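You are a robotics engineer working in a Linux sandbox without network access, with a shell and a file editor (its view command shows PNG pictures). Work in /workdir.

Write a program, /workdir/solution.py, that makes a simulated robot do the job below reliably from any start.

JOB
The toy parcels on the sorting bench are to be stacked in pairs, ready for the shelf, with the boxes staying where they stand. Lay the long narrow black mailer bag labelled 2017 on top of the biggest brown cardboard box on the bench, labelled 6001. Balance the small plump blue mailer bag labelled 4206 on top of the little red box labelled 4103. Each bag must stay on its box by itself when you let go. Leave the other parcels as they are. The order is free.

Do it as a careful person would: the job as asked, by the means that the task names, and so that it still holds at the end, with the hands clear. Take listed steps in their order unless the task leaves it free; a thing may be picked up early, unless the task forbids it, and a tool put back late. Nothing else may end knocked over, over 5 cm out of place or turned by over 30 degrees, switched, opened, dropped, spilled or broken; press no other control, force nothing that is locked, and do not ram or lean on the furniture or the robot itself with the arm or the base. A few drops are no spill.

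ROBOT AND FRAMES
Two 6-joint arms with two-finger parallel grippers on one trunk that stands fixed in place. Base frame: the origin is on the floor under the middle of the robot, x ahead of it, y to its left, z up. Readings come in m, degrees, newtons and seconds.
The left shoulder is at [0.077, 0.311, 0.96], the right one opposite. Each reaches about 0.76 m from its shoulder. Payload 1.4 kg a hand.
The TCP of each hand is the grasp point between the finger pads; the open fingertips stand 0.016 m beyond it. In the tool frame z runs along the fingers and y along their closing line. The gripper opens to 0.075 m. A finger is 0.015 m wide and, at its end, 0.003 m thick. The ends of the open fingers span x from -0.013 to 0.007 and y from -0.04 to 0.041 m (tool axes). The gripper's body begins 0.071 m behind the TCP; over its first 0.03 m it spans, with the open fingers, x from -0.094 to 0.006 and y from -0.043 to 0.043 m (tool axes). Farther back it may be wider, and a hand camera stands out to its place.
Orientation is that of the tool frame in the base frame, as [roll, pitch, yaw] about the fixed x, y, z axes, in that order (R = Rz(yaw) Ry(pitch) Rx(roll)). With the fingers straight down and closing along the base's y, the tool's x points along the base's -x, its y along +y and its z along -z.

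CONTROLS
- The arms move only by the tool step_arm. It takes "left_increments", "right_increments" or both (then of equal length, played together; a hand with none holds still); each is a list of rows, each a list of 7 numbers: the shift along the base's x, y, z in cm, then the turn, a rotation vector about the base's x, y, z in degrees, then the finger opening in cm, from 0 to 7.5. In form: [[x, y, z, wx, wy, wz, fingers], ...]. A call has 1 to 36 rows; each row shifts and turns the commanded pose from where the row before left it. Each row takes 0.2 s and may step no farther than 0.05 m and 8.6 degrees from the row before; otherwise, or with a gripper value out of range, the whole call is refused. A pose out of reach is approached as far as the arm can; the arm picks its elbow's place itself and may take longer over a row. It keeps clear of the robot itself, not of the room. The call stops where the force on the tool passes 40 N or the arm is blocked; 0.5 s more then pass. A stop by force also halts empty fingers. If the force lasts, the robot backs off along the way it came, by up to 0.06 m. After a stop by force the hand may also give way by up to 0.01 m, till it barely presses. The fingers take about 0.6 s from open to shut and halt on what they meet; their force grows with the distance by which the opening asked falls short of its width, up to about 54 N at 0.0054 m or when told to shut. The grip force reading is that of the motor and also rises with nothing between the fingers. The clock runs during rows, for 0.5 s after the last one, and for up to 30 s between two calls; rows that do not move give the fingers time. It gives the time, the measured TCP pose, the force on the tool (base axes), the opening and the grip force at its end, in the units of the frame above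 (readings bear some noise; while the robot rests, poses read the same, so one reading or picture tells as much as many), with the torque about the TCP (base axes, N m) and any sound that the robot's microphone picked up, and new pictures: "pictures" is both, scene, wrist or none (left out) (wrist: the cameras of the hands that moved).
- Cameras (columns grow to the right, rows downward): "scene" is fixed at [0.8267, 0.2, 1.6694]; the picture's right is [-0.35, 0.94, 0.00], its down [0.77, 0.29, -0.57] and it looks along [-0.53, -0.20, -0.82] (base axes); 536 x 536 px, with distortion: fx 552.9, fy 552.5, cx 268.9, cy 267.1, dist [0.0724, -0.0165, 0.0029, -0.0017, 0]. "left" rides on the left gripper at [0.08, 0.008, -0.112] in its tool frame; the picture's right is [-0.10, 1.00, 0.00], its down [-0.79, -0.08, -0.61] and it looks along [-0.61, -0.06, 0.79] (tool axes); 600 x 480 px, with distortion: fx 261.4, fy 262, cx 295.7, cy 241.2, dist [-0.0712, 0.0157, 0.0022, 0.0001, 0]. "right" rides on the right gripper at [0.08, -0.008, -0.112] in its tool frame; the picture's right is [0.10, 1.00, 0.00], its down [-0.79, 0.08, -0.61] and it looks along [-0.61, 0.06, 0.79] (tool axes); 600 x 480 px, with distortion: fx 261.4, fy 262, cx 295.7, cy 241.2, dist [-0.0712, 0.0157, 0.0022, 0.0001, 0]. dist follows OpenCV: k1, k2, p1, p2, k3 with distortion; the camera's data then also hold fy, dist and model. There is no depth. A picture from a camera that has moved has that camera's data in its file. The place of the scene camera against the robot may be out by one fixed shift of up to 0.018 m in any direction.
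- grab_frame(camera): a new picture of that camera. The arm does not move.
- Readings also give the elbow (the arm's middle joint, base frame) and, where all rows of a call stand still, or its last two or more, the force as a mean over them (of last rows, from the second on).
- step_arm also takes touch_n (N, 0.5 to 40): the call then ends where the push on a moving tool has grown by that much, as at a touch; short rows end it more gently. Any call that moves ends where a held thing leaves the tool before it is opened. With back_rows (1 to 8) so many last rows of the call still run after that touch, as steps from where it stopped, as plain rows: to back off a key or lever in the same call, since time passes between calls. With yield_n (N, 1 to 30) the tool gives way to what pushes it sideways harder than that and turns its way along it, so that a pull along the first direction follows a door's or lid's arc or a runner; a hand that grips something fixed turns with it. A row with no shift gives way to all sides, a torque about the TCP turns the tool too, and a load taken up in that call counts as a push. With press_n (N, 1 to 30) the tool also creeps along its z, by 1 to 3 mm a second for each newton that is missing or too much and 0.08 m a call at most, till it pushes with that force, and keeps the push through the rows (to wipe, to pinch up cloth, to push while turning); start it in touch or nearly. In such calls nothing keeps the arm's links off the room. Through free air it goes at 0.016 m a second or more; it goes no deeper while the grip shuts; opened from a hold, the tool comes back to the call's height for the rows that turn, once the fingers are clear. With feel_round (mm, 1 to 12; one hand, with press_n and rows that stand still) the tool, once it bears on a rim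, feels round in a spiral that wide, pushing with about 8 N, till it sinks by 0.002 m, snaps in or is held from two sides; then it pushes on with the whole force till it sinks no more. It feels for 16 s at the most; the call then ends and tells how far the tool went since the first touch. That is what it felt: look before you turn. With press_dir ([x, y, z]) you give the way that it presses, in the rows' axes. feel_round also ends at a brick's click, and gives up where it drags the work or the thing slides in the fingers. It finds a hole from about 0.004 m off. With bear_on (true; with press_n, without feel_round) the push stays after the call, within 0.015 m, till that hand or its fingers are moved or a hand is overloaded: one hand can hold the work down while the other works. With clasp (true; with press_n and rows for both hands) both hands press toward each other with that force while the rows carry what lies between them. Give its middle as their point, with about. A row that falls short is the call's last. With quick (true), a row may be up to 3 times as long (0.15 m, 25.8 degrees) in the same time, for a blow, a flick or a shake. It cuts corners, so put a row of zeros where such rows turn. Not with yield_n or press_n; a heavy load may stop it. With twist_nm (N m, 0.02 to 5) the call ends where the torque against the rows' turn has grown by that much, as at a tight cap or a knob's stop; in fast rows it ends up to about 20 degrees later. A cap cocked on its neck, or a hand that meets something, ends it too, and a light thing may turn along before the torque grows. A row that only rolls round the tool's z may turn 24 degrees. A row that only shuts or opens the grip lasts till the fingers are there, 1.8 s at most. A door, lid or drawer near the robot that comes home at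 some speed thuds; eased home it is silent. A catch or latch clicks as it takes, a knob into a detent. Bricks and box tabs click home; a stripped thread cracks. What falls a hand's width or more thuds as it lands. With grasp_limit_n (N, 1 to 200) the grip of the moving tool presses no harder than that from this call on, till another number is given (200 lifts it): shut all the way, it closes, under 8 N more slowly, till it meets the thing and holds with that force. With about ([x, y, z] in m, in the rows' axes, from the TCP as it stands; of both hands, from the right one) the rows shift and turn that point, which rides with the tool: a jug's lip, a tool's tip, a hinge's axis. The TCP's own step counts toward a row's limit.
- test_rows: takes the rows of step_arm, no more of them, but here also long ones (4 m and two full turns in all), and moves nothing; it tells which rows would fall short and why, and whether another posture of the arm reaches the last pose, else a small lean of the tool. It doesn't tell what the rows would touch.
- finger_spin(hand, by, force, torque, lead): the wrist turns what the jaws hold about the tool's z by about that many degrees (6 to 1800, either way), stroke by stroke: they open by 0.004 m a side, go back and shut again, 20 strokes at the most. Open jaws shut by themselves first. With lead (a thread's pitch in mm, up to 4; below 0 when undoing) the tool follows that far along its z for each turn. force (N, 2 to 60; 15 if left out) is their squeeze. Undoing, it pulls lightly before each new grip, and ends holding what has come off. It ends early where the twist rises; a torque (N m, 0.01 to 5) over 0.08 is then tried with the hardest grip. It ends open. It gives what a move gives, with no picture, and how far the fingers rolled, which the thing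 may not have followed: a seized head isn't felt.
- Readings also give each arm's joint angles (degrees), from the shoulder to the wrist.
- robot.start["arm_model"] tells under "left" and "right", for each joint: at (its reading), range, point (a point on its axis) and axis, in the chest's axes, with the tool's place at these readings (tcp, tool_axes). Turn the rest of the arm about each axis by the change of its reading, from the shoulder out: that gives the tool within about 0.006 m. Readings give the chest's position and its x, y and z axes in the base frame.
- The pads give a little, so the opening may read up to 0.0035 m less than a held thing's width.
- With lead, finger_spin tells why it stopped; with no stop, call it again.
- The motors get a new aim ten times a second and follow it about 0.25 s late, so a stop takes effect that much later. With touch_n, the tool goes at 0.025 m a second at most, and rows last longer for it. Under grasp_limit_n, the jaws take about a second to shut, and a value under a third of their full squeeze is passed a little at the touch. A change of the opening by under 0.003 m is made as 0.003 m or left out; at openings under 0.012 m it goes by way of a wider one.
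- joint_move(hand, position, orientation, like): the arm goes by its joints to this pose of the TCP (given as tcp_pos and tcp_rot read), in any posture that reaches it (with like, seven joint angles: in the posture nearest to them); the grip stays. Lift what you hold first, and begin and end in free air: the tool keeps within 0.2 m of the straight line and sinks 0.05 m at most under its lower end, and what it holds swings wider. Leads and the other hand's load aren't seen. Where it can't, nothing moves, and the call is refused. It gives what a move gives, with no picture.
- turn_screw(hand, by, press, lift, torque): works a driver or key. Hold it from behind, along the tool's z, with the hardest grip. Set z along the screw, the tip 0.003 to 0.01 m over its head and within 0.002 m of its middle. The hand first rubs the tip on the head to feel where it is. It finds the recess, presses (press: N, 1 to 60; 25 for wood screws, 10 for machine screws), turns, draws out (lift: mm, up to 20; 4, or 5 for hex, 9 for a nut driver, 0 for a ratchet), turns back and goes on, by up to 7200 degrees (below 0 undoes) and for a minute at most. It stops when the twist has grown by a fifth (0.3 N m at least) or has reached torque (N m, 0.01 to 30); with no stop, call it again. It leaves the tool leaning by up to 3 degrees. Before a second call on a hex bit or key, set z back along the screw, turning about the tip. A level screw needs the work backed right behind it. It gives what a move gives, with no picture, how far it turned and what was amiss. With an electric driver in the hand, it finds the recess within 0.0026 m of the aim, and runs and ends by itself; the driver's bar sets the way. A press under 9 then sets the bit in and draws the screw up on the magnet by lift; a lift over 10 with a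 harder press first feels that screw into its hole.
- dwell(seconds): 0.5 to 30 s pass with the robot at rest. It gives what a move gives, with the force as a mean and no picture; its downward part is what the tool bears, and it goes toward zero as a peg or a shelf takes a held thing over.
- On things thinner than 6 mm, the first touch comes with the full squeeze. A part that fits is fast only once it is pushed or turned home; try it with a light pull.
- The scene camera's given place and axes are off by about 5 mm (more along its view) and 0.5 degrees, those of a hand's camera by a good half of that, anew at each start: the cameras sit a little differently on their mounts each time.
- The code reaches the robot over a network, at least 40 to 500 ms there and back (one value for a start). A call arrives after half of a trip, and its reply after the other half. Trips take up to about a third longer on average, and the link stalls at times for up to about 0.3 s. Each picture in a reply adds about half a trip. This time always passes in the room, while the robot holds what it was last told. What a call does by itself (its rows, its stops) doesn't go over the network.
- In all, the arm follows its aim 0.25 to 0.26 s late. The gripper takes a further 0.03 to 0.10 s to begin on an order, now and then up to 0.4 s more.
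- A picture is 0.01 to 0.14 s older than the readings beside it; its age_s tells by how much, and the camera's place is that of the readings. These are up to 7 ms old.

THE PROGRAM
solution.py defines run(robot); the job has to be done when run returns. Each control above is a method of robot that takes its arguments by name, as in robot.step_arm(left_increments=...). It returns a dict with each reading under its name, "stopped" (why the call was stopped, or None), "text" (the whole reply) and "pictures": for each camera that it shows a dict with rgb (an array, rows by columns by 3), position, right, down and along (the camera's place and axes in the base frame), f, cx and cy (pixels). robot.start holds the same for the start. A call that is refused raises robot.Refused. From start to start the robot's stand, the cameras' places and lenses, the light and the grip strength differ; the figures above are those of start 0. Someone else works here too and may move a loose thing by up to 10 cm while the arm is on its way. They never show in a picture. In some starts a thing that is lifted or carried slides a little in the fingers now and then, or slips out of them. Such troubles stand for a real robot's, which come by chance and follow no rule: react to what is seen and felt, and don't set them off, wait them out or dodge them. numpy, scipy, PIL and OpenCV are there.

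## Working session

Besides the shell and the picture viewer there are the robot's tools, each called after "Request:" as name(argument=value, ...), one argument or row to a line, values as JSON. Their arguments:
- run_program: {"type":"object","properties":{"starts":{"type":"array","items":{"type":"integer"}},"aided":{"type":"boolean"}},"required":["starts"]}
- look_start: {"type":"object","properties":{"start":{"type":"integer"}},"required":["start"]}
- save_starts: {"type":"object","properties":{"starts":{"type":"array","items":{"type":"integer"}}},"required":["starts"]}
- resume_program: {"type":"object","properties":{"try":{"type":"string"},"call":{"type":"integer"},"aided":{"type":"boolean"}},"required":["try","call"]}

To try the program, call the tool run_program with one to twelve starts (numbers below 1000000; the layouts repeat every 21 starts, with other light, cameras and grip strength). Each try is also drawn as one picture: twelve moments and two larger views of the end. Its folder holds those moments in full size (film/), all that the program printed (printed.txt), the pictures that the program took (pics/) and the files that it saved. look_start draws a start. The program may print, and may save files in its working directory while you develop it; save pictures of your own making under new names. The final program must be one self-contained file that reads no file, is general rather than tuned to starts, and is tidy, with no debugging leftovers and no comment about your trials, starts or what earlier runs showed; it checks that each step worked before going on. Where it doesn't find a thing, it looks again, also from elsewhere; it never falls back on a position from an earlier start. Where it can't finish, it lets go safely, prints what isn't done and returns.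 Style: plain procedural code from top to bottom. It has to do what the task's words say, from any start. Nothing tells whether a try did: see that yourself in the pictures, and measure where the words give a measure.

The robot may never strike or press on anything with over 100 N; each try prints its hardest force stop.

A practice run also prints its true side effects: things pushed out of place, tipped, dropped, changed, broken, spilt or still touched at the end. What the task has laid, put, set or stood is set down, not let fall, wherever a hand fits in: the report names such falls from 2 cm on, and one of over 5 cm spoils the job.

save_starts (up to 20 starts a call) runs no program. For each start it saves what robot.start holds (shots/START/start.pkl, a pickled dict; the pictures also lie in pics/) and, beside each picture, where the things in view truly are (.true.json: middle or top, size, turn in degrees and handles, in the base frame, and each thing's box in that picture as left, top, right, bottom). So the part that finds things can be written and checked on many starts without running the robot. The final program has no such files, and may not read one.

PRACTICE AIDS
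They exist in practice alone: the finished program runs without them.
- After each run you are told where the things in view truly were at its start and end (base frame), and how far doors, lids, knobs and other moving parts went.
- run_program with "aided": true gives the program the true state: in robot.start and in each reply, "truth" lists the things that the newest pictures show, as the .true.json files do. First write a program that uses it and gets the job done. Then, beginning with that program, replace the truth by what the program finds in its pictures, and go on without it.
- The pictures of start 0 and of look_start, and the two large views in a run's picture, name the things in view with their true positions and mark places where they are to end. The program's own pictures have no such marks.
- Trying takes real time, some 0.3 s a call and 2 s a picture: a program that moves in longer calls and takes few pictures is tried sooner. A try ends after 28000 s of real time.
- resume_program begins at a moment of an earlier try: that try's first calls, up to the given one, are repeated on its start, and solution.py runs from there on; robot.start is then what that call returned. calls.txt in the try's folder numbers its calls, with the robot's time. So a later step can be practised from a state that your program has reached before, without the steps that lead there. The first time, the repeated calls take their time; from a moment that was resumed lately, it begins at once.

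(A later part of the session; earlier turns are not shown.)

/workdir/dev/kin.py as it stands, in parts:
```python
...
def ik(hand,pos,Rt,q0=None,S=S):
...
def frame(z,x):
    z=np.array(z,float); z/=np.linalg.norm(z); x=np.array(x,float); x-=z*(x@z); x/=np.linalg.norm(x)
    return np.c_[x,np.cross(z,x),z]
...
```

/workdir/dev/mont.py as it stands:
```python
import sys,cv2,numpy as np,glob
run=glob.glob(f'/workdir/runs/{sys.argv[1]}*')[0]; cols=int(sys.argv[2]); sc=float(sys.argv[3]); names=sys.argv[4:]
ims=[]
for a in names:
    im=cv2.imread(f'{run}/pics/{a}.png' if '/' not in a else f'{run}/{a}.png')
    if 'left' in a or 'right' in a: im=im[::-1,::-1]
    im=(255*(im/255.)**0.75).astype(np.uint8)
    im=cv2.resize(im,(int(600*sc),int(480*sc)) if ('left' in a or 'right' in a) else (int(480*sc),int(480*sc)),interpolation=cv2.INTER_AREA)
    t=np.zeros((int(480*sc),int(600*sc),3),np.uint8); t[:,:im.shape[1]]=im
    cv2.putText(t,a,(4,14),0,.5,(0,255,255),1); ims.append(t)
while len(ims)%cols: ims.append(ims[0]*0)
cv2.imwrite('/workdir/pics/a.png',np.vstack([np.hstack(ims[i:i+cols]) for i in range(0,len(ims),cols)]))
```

```bash
cd /workdir/runs; cat 004*/printed.txt; ls 004*/pics | grep -E '(left|right).png' | tr '\n' ' '
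```

```text
--- trial right 0.815 3 None
down t=8.0 p=[ 0.4607 -0.321   0.8222] dz=7 Fz=2.8 o=0.075 gf=0.0 
shut t=10.0 p=[ 0.4611 -0.3214  0.8216] dz=7 Fz=2.3 o=0.0306 gf=5.1 
up1 t=11.8 p=[ 0.4536 -0.3211  0.8565] dz=-18 Fz=-3.6 o=0.0306 gf=4.9 
up2 t=14.6 p=[ 0.4631 -0.3189  0.946 ] dz=1 Fz=-2.6 o=0.0306 gf=4.5 
       ([0.462, -0.319, 0.936], 0.984, [0.928, 0.93, 0.928, 0.926])
held t=18.3 p=[ 0.4598 -0.3185  0.947 ] dz=2 Fz=-1.0 o=0.0306 gf=4.2 
       ([0.459, -0.317, 0.937], 0.985, [0.931, 0.931, 0.928, 0.926])
       ([0.463, -0.314, 0.815], 0.862, [0.806, 0.804, 0.804, 0.807])
--- trial right 0.8 3 None
down t=27.6 p=[ 0.4636 -0.3123  0.8108] dz=11 Fz=2.0 o=0.075 gf=0.1 
shut t=29.6 p=[ 0.4628 -0.3126  0.809 ] dz=9 Fz=1.1 o=0.031 gf=6.2 
up1 t=31.4 p=[ 0.4545 -0.3126  0.8447] dz=-15 Fz=-3.8 o=0.0308 gf=5.8 
up2 t=34.1 p=[ 0.4654 -0.3133  0.9282] dz=-2 Fz=-4.0 o=0.0308 gf=6.1 
       ([0.464, -0.312, 0.932], 0.979, [0.922, 0.921, 0.92, 0.925])
held t=37.9 p=[ 0.4648 -0.313   0.9335] dz=3 Fz=-1.1 o=0.0308 gf=6.1 
       ([0.463, -0.312, 0.937], 0.985, [0.928, 0.926, 0.925, 0.931])
       ([0.462, -0.315, 0.815], 0.862, [0.807, 0.805, 0.807, 0.806])
--- trial right 0.815 0 None
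down t=47.2 p=[ 0.4609 -0.3143  0.825 ] dz=10 Fz=1.8 o=0.0749 gf=0.1 
shut t=49.6 p=[ 0.4613 -0.3143  0.823 ] dz=8 Fz=1.1 o=0.0032 gf=53.5 
up1 t=51.4 p=[ 0.4535 -0.3148  0.8599] dz=-15 Fz=-3.7 o=0.0032 gf=53.1 
up2 t=54.2 p=[ 0.4656 -0.3135  0.9461] dz=1 Fz=-2.6 o=0.0032 gf=52.9 
       ([0.464, -0.307, 0.934], 0.98, [0.91, 0.926, 0.937, 0.92])
held t=57.8 p=[ 0.4624 -0.3139  0.9423] dz=-3 Fz=-1.2 o=0.0042 gf=52.8 
       ([0.462, -0.309, 0.929], 0.976, [0.903, 0.922, 0.935, 0.914])
       ([0.457, -0.303, 0.816], 0.866, [0.808, 0.813, 0.802, 0.807])
--- trial left 0.79 2 None
down t=69.7 p=[0.4698 0.2232 0.8082] dz=18 Fz=8.1 o=0.0749 gf=0.0 
shut t=72.5 p=[0.4699 0.2293 0.8057] dz=16 Fz=1.9 o=0.0199 gf=4.8 stopped in row 4 (left hand): the held thing left the tool; 
up1 t=74.1 p=[0.4641 0.2284 0.8358] dz=-14 Fz=-3.1 o=0.0198 gf=4.8 
up2 t=76.9 p=[0.4676 0.2238 0.9262] dz=6 Fz=-3.1 o=0.0198 gf=4.3 
       ([0.465, 0.222, 0.909], 0.943, [0.915, 0.906, 0.893, 0.899])
held t=81.2 p=[0.4653 0.2265 0.9213] dz=1 Fz=-2.2 o=0.0196 gf=3.1 
       ([0.464, 0.225, 0.901], 0.934, [0.917, 0.904, 0.875, 0.888])
       ([0.469, 0.232, 0.796], 0.829, [0.788, 0.789, 0.789, 0.792])
--- trial left 0.79 1 None
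down t=90.2 p=[0.4701 0.2332 0.8082] dz=18 Fz=3.5 o=0.0749 gf=0.2 
shut t=92.5 p=[0.4708 0.2362 0.8073] dz=17 Fz=1.4 o=0.0125 gf=4.0 stopped in row 2 (left hand): the held thing left the tool; 
up1 t=93.7 p=[0.4695 0.2385 0.8091] dz=-41 Fz=0.2 o=0.0116 gf=1.3 stopped in row 2 (left hand): the held thing left the tool; 
up2 t=96.9 p=[0.4679 0.233  0.9126] dz=-7 Fz=-2.2 o=0.011 gf=4.4 
       ([0.464, 0.232, 0.893], 0.925, [0.903, 0.891, 0.872, 0.887])
held t=100.7 p=[0.4681 0.2334 0.9204] dz=0 Fz=-2.9 o=0.011 gf=5.7 
       ([0.464, 0.232, 0.901], 0.933, [0.914, 0.9, 0.878, 0.893])
       ([0.468, 0.232, 0.796], 0.831, [0.789, 0.79, 0.79, 0.792])
--- trial left 0.79 0 None
down t=109.6 p=[0.4676 0.2319 0.8073] dz=17 Fz=4.1 o=0.0745 gf=0.2 
shut t=112.4 p=[0.4659 0.2342 0.8042] dz=14 Fz=2.9 o=0.0061 gf=42.1 
up1 t=114.0 p=[0.465  0.2325 0.8315] dz=-19 Fz=-3.2 o=0.0063 gf=42.5 
up2 t=116.8 p=[0.4725 0.2309 0.9233] dz=3 Fz=0.5 o=0.0065 gf=43.4 
       ([0.477, 0.237, 0.914], 0.947, [0.907, 0.917, 0.915, 0.905])
held t=120.7 p=[0.4651 0.2328 0.9202] dz=0 Fz=-3.0 o=0.0065 gf=43.4 
       ([0.471, 0.238, 0.909], 0.943, [0.903, 0.91, 0.906, 0.899])
       ([0.481, 0.245, 0.797], 0.833, [0.793, 0.795, 0.791, 0.791])
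000_left.png 000_right.png 008_right.png 020_right.png 032_right.png 045_left.png 057_left.png 069_left.png 
```

```bash
cd /workdir/dev; python3 mont.py 004 3 .7 008_right 020_right 032_right 045_left 057_left 069_left 045_scene 057_scene 069_scene
```

```text
(no output)
```

View /workdir/pics/a.png

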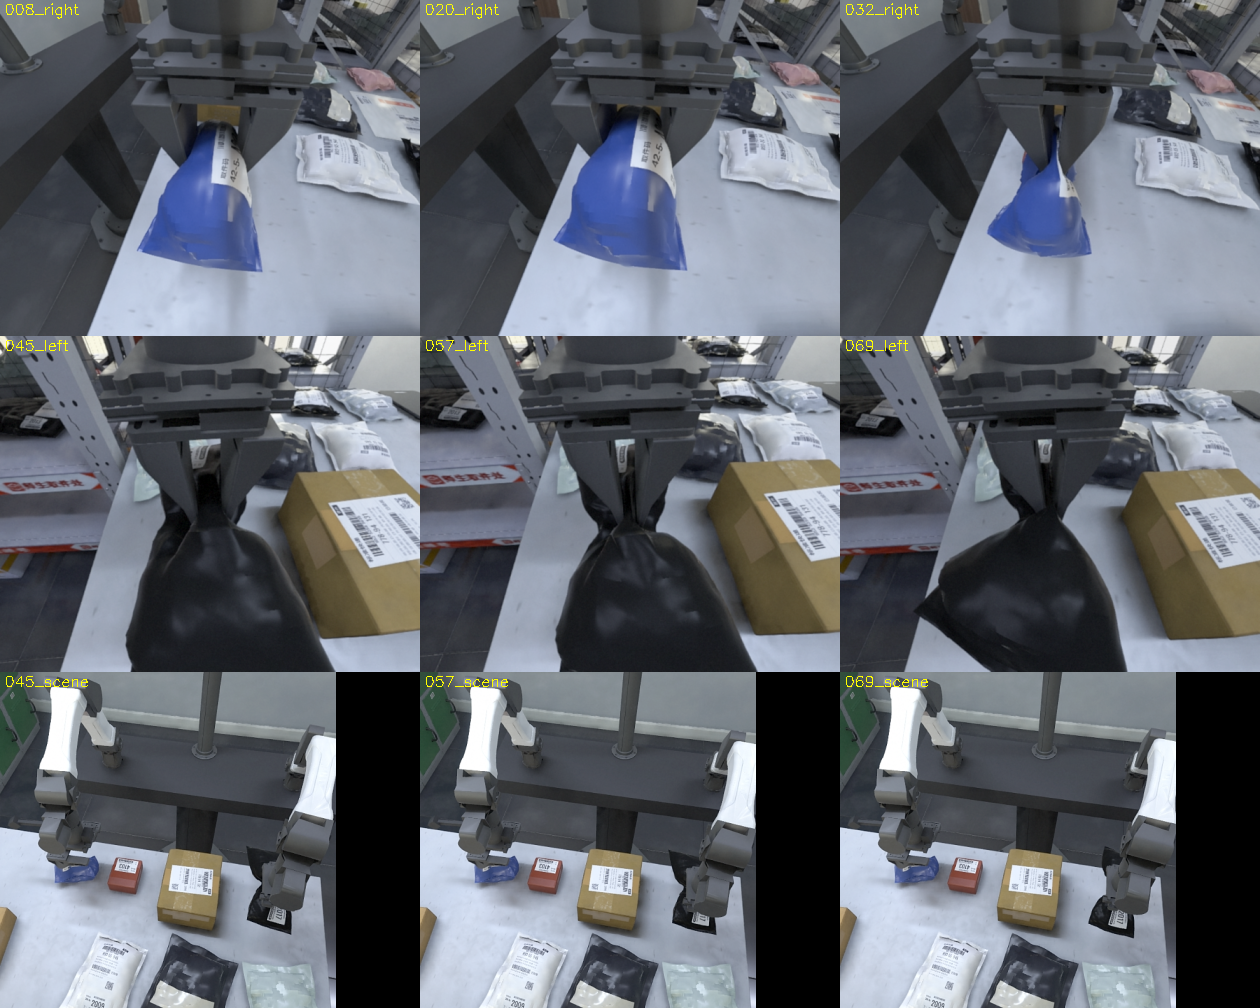

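```bash
cd /workdir/dev; cat > reach.py <<'EOF'
from kin import *
for tilt in (0,10,20,30):
    out=[]
    for z in (.80,.85,.90,.93,.96,1.0,1.05):
        a=np.radians(tilt); R=frame([np.sin(a),0,-np.cos(a)],[-1,0,0]); lo,hi=.25,.8
        for _ in range(9):
            m=(lo+hi)/2
            q,e=ik('left',np.array([.06+m,.3,z]),R)
            if e<.02: lo=m
            else: hi=m
        out.append((z,round(lo,3)))
    print(tilt,out)
EOF
python3 reach.py
cd /workdir; python3 -c "
import cv2,numpy as np,json,pickle
np.set_printoptions(precision=2,suppress=True,linewidth=200)
def proj(c,P):
    d=np.array(P)-c['position']; x=d@c['right']/(d@c['along']); y=d@c['down']/(d@c['along'])
    return int(c['cx']+c['f']*x),int(c['cy']+c['fy']*y)
for s in range(20):
    d=pickle.load(open(f'shots/{s}/start.pkl','rb')); c=d['pictures']['scene']; im=c['rgb']
    T=json.load(open(f'shots/{s}/pics/000_scene.true.json'))['things']
    def med(P,r=5):
        u,v=proj(c,P); return np.median(im[max(v-r,0):v+r,max(u-r,0):u+r].reshape(-1,3),0)
    bk,br,bl,rd=[np.array(t['centre']) for t in T[:4]]
    b=med([rd[0]+.1,rd[1]-.08,.78])
    print(s,b,'blue',med(bl+[-.015,0,.03])/b,'red',med(rd+[.025,0,.02],3)/b,'brown',med(br+[-.06,.04,.047],3)/b,'black',med(bk+[-.02,0,.025])/b)
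"
```

```text
0 [(0.8, 0.485), (0.85, 0.475), (0.9, 0.453), (0.93, 0.434), (0.96, 0.407), (1.0, 0.354), (1.05, 0.25)]
10 [(0.8, 0.527), (0.85, 0.516), (0.9, 0.5), (0.93, 0.487), (0.96, 0.469), (1.0, 0.435), (1.05, 0.362)]
20 [(0.8, 0.57), (0.85, 0.56), (0.9, 0.544), (0.93, 0.531), (0.96, 0.517), (1.0, 0.494), (1.05, 0.45)]
30 [(0.8, 0.613), (0.85, 0.603), (0.9, 0.589), (0.93, 0.578), (0.96, 0.564), (1.0, 0.542), (1.05, 0.507)]
0 [178.  180.  188.5] blue [0.24 0.33 0.66] red [0.71 0.42 0.36] brown [0.57 0.46 0.26] black [0.04 0.04 0.04]
1 [164. 163. 166.] blue [0.25 0.36 0.71] red [0.74 0.39 0.32] brown [0.7  0.56 0.3 ] black [0.03 0.03 0.04]
2 [204.  218.5 245. ] blue [0.44 0.48 0.67] red [0.73 0.41 0.35] brown [0.59 0.48 0.27] black [0.03 0.03 0.04]
3 [174. 176. 183.] blue [0.26 0.36 0.69] red [0.66 0.39 0.33] brown [0.63 0.5  0.3 ] black [0.01 0.01 0.02]
4 [172.  170.5 178. ] blue [0.23 0.32 0.67] red [0.71 0.3  0.2 ] brown [0.67 0.53 0.29] black [0.05 0.05 0.04]
5 [162. 177. 187.] blue [0.9  0.89 0.9 ] red [0.67 0.35 0.29] brown [0.63 0.5  0.28] black [0.04 0.04 0.05]
6 [160. 162. 159.] blue [0.27 0.35 0.64] red [0.67 0.37 0.3 ] brown [0.56 0.45 0.24] black [0.04 0.04 0.04]
7 [169. 172. 180.] blue [0.91 0.9  0.93] red [0.73 0.38 0.33] brown [0.68 0.54 0.29] black [0.04 0.03 0.03]
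8 [181. 184. 188.] blue [0.49 0.53 0.68] red [0.7  0.3  0.21] brown [0.64 0.51 0.26] black [0.03 0.03 0.03]
9 [198. 205. 218.] blue [0.74 0.77 0.91] red [0.69 0.29 0.2 ] brown [0.42 0.34 0.18] black [0.02 0.02 0.02]
10 [156. 164. 171.] blue [0.25 0.35 0.74] red [0.73 0.35 0.27] brown [0.71 0.56 0.29] black [0.11 0.11 0.09]
11 [199. 205. 216.] blue [0.34 0.4  0.69] red [0.74 0.41 0.36] brown [0.63 0.51 0.28] black [0.05 0.04 0.05]
12 [134. 135. 136.] blue [0.33 0.41 0.76] red [0.69 0.34 0.26] brown [0.69 0.56 0.32] black [0.04 0.04 0.04]
13 [166. 171. 176.] blue [0.92 0.92 0.91] red [0.66 0.25 0.15] brown [0.64 0.53 0.29] black [0.11 0.11 0.11]
14 [165. 155. 155.] blue [0.27 0.36 0.69] red [0.73 0.28 0.16] brown [0.7  0.56 0.32] black [0.11 0.1  0.1 ]
15 [156. 164. 173.] blue [0.46 0.5  0.69] red [0.73 0.36 0.28] brown [0.64 0.52 0.28] black [0.02 0.02 0.02]
16 [185. 188. 190.] blue [0.23 0.34 0.69] red [0.77 0.43 0.35] brown [0.64 0.51 0.27] black [0.03 0.03 0.03]
17 [176. 180. 181.] blue [0.75 0.78 0.87] red [0.72 0.38 0.3 ] brown [0.62 0.49 0.26] black [0.02 0.02 0.02]
18 [148. 158. 163.] blue [0.24 0.34 0.71] red [0.72 0.34 0.25] brown [0.66 0.52 0.29] black [0.11 0.11 0.11]
19 [192. 193. 198.] blue [0.54 0.56 0.68] red [0.72 0.39 0.33] brown [0.63 0.51 0.29] black [0.02 0.02 0.02]
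```

```bash
cd /workdir/dev; cat > motion.py <<'EOF'
import itertools

import cv2
import numpy as np
from scipy.optimize import least_squares
from scipy.spatial.transform import Rotation

UP = np.array([0.0, 0.0, 1.0])
HANDS = ("left", "right")
OPEN = 7.5
SIZE = {"blue": (.12, .085, .081), "black": (.235, .11, .05), "red": (.09, .08, .042), "brown": (.18, .149, .095)}
GRASP_Z = {"blue": .034, "black": .012}
GRIP = {"blue": 2.5, "black": 0.0}


def turn(vector):
    return cv2.Rodrigues(np.asarray(vector, float))[0]


def turn_of(matrix):
    return Rotation.from_matrix(matrix).as_rotvec()


def tool_pose(reading, hand):
    return (np.array(reading[hand + "_tcp_pos"], float),
            Rotation.from_euler("xyz", reading[hand + "_tcp_rot"], degrees=True).as_matrix())


def arm_chain(state, hand, angles):
    model = state["arms"][hand]
    rot, shift = np.array(state["reading"]["chest axes"], float).T, np.array(state["reading"]["chest position"], float)
    points, axes = [], []
    for at, point, axis, angle in zip(model["at"], model["point"], model["axis"], angles):
        points.append(rot @ point + shift)
        axes.append(rot @ axis)
        step = turn(np.multiply(axis, np.radians(angle - at)))
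        shift = shift + rot @ (point - step @ point)
        rot = rot @ step
    return np.array(points), np.array(axes), rot @ model["tcp"] + shift, rot @ np.array(model["tool_axes"]).T


def reachable(state, hand, pos, rot, margin=4.0):
    model = state["arms"][hand]
    low, high = np.array(model["range"], float).T
    room = np.minimum(margin, (high - low) / 2)
    angles = np.array(model["at"], float)
    for _ in range(25):
        points, axes, tcp, axes_tool = arm_chain(state, hand, angles)
        error = np.r_[pos - tcp, .2 * turn_of(rot @ axes_tool.T)]
        if np.linalg.norm(error) < 1e-3:
            return bool(np.all(angles >= low + room - 1e-6) and np.all(angles <= high - room + 1e-6))
        jacobian = np.c_[np.cross(axes, tcp - points), .2 * axes].T
        step = np.degrees(jacobian.T @ np.linalg.solve(jacobian @ jacobian.T + 1e-4 * np.eye(6), error))
        angles += step * min(1, 30 / np.abs(step).max())
    return False


def move(robot, state, hand, pos=None, rot=None, grip=None, pace=.03, wait=0, **options):
    from_pos, from_rot = state["aim"][hand]
    pos = from_pos if pos is None else np.array(pos, float)
    rot = from_rot if rot is None else rot
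    if grip is not None:
        state["grip"][hand] = grip
    shift, swing = (pos - from_pos) * 100, np.degrees(turn_of(rot @ from_rot.T))
    count = int(np.clip(np.ceil(max(np.linalg.norm(shift) / (100 * pace), np.linalg.norm(swing) / 7)), 1, 36 - wait))
    rows = [[*(shift / count).tolist(), *(swing / count).tolist(), state["grip"][hand]]] * count
    rows += [[0, 0, 0, 0, 0, 0, state["grip"][hand]]] * wait
    reading = state["reading"] = robot.step_arm(**{hand + "_increments": rows}, **options)
    cut_short = bool(reading["stopped"]) or "out of reach" in reading["text"]
    state["aim"][hand] = tool_pose(reading, hand) if cut_short else (pos, rot)
    LOG(state, hand, pos, rot)
    return not cut_short


def glide(robot, state, hand, pos, **options):
    """Move on so that the measured, not the commanded, TCP arrives at pos."""
    lag = state["aim"][hand][0] - tool_pose(state["reading"], hand)[0]
    return move(robot, state, hand, pos + np.clip(lag, -.015, .015), **options)


def hand_rot(heading, lean, side):
    ahead = np.array([np.cos(heading), np.sin(heading), 0])
    left = np.cross(UP, ahead)
    return turn(ahead * np.radians(side)) @ turn(-left * np.radians(lean)) @ np.c_[-ahead, left, -UP]
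EOF
cat > log.py <<'EOF'

import pickle
REC=[]
def LOG(state,hand,pos,rot):
    r=state['reading']; p,R=tool_pose(r,hand)
    np.set_printoptions(precision=3,suppress=True,linewidth=200)
    note=[l[:150] for l in r['text'].split('\n') if 'out of reach' in l or 'sound' in l or 'heard' in l]
    print(f"  {hand[0]} t={r['clock']} p={p} e={np.round((p-pos)*1000)} Fz={r[hand+'_wrist_force'][2]} o={r[hand+'_opening']} gf={r[hand+'_finger_force']} {(r['stopped'] or '')[:70]} {note or ''}")
    if r.get('pictures'):
        REC.append({k:v for k,v in r.items() if k!='text'}|{'hand':hand})
def DUMP():
    pickle.dump(REC,open('rec.pkl','wb'))
EOF
cat > e4.py <<'EOF'
def upd(state):
    for t in state['reading'].get('truth') or []:
        c=np.array(t['centre'])
        for n,p in state['things'].items():
            isbag=n in GRIP
            if (t['name']=='mailer bag')==isbag and np.linalg.norm(c[:2]-p[:2])<(.125 if n!='brown' else .1) and (isbag or abs(t['size'][2]-SIZE[n][2])<.003):
                if isbag and 'size' in t and abs(t['size'][2]-SIZE[n][2])>.001: continue
                if np.linalg.norm(c[:2]-p[:2])>.01: print('   moved',n,p[:2],c)
                p[:2]=c[:2]
                if 'corners' in t:
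                    k=np.array(t['corners'])[:,:2]; e=[k[1]-k[0]+k[2]-k[3],k[2]-k[1]+k[3]-k[0]]; e=max(e,key=np.linalg.norm); p[3]=np.arctan2(e[1],e[0])
def plan(state,hand,bag,box):
    b,x=state['things'][bag],state['things'][box]
    opts=[]
    for flip,lean,side,q in itertools.product((0,np.pi),(0,10,15,20,25,30),(0,-5,5,-10,10,-15,15,-20,20),range(0,4,1 if bag=='blue' else 2)):
        h0=b[3]+flip; h1=x[3]+q*np.pi/2
        d=abs((h1-h0+np.pi)%(2*np.pi)-np.pi)
        if d>1.7: continue
        opts.append((lean+2*abs(side)+np.degrees(d)/3+(8 if np.sin(h0)*(1 if hand=='left' else -1)>.5 else 0),h0,h1,lean,side))
    for c,h0,h1,lean,side in sorted(opts):
        R0,R1=hand_rot(h0,lean,side),hand_rot(h1,lean,side)
        g=b[:3]+UP*GRASP_Z[bag]; top=SIZE[box][2]+.045
        if all(reachable(state,hand,p,R) for p,R in ((np.r_[x[:2],g[2]+top],R1),(g+UP*top,R0),(g,R0))):
            print('plan',np.degrees([h0,h1]).round(),lean,side)
            return R0,R1
def run(robot):
    S=robot.start
    state={'reading':S,'arms':S['arm_model'],'aim':{h:tool_pose(S,h) for h in HANDS},'grip':{h:OPEN for h in HANDS}}
    T=S['truth']
    state['things']={n:np.array([*t['centre'][:2],.78,y]) for n,t,y in zip(('black','brown','blue','red'),T,(0,0,np.pi/2,0))}
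    D=hand_rot(0,0,0)
    park={'left':[.26,.44,1.01],'right':[.26,-.36,1.01]}
    move(robot,state,'left',park['left'],D)
    for hand,bag,box in (('right','blue','red'),('left','black','brown')):
        b,x=state['things'][bag],state['things'][box]
        for back,fwd in ((.14,.02),(.085,0),(.085,0)):
            R0,R1=plan(state,hand,bag,box)
            g=b[:3]+UP*GRASP_Z[bag]
            ahead=np.cross(R0[:,1],UP)
            move(robot,state,hand,g-back*R0[:,2]-fwd*ahead,R0,pictures='both')
            old=b.copy(); upd(state)
            if fwd==0 and np.linalg.norm(old[:2]-b[:2])<.01: break
        g=b[:3]+UP*GRASP_Z[bag]
        glide(robot,state,hand,g-.055*R0[:,2],pace=.015)
        glide(robot,state,hand,g,pace=.012,wait=1,pictures='both'); upd(state)
        zg=tool_pose(state['reading'],hand)[0][2]
        move(robot,state,hand,grip=GRIP[bag],wait=3)
        if state['reading']['stopped']: move(robot,state,hand,wait=3)
        p=tool_pose(state['reading'],hand)[0]
        move(robot,state,hand,p+UP*.04,pace=.01)
        up=p+UP*(SIZE[box][2]+.035)
        glide(robot,state,hand,up,pace=.02,pictures='both'); upd(state)
        tgt=np.r_[x[:2],up[2]]
        move(robot,state,hand,(up+tgt)/2,R1,pace=.02,pictures='both'); b[:2]=((up+tgt)/2)[:2]; upd(state)
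        tgt=np.r_[x[:2],up[2]]
        move(robot,state,hand,tgt,R1,pace=.02,pictures='both'); b[:2]=tgt[:2]; upd(state)
        tgt=np.r_[x[:2],p[2]+SIZE[box][2]]
        move(robot,state,hand,tgt+UP*.012,pace=.01)
        glide(robot,state,hand,tgt,pace=.006)
        move(robot,state,hand,grip=(GRIP[bag]+OPEN)/2,wait=1)
        move(robot,state,hand,grip=OPEN,wait=2,pictures='both')
        move(robot,state,hand,tgt-.07*R1[:,2],pace=.012)
        ahead=np.cross(R1[:,1],UP)
        move(robot,state,hand,tgt-.13*R1[:,2]-.02*ahead,pictures='both')
        print([t for t in state['reading']['truth'] if 'corners' in t and np.linalg.norm(np.array(t['centre'][:2])-x[:2])<.1],x)
        move(robot,state,hand,park[hand],D,pictures='both')
    DUMP()
EOF
cat motion.py log.py e4.py > ../solution.py
```

```text
(no output)
```

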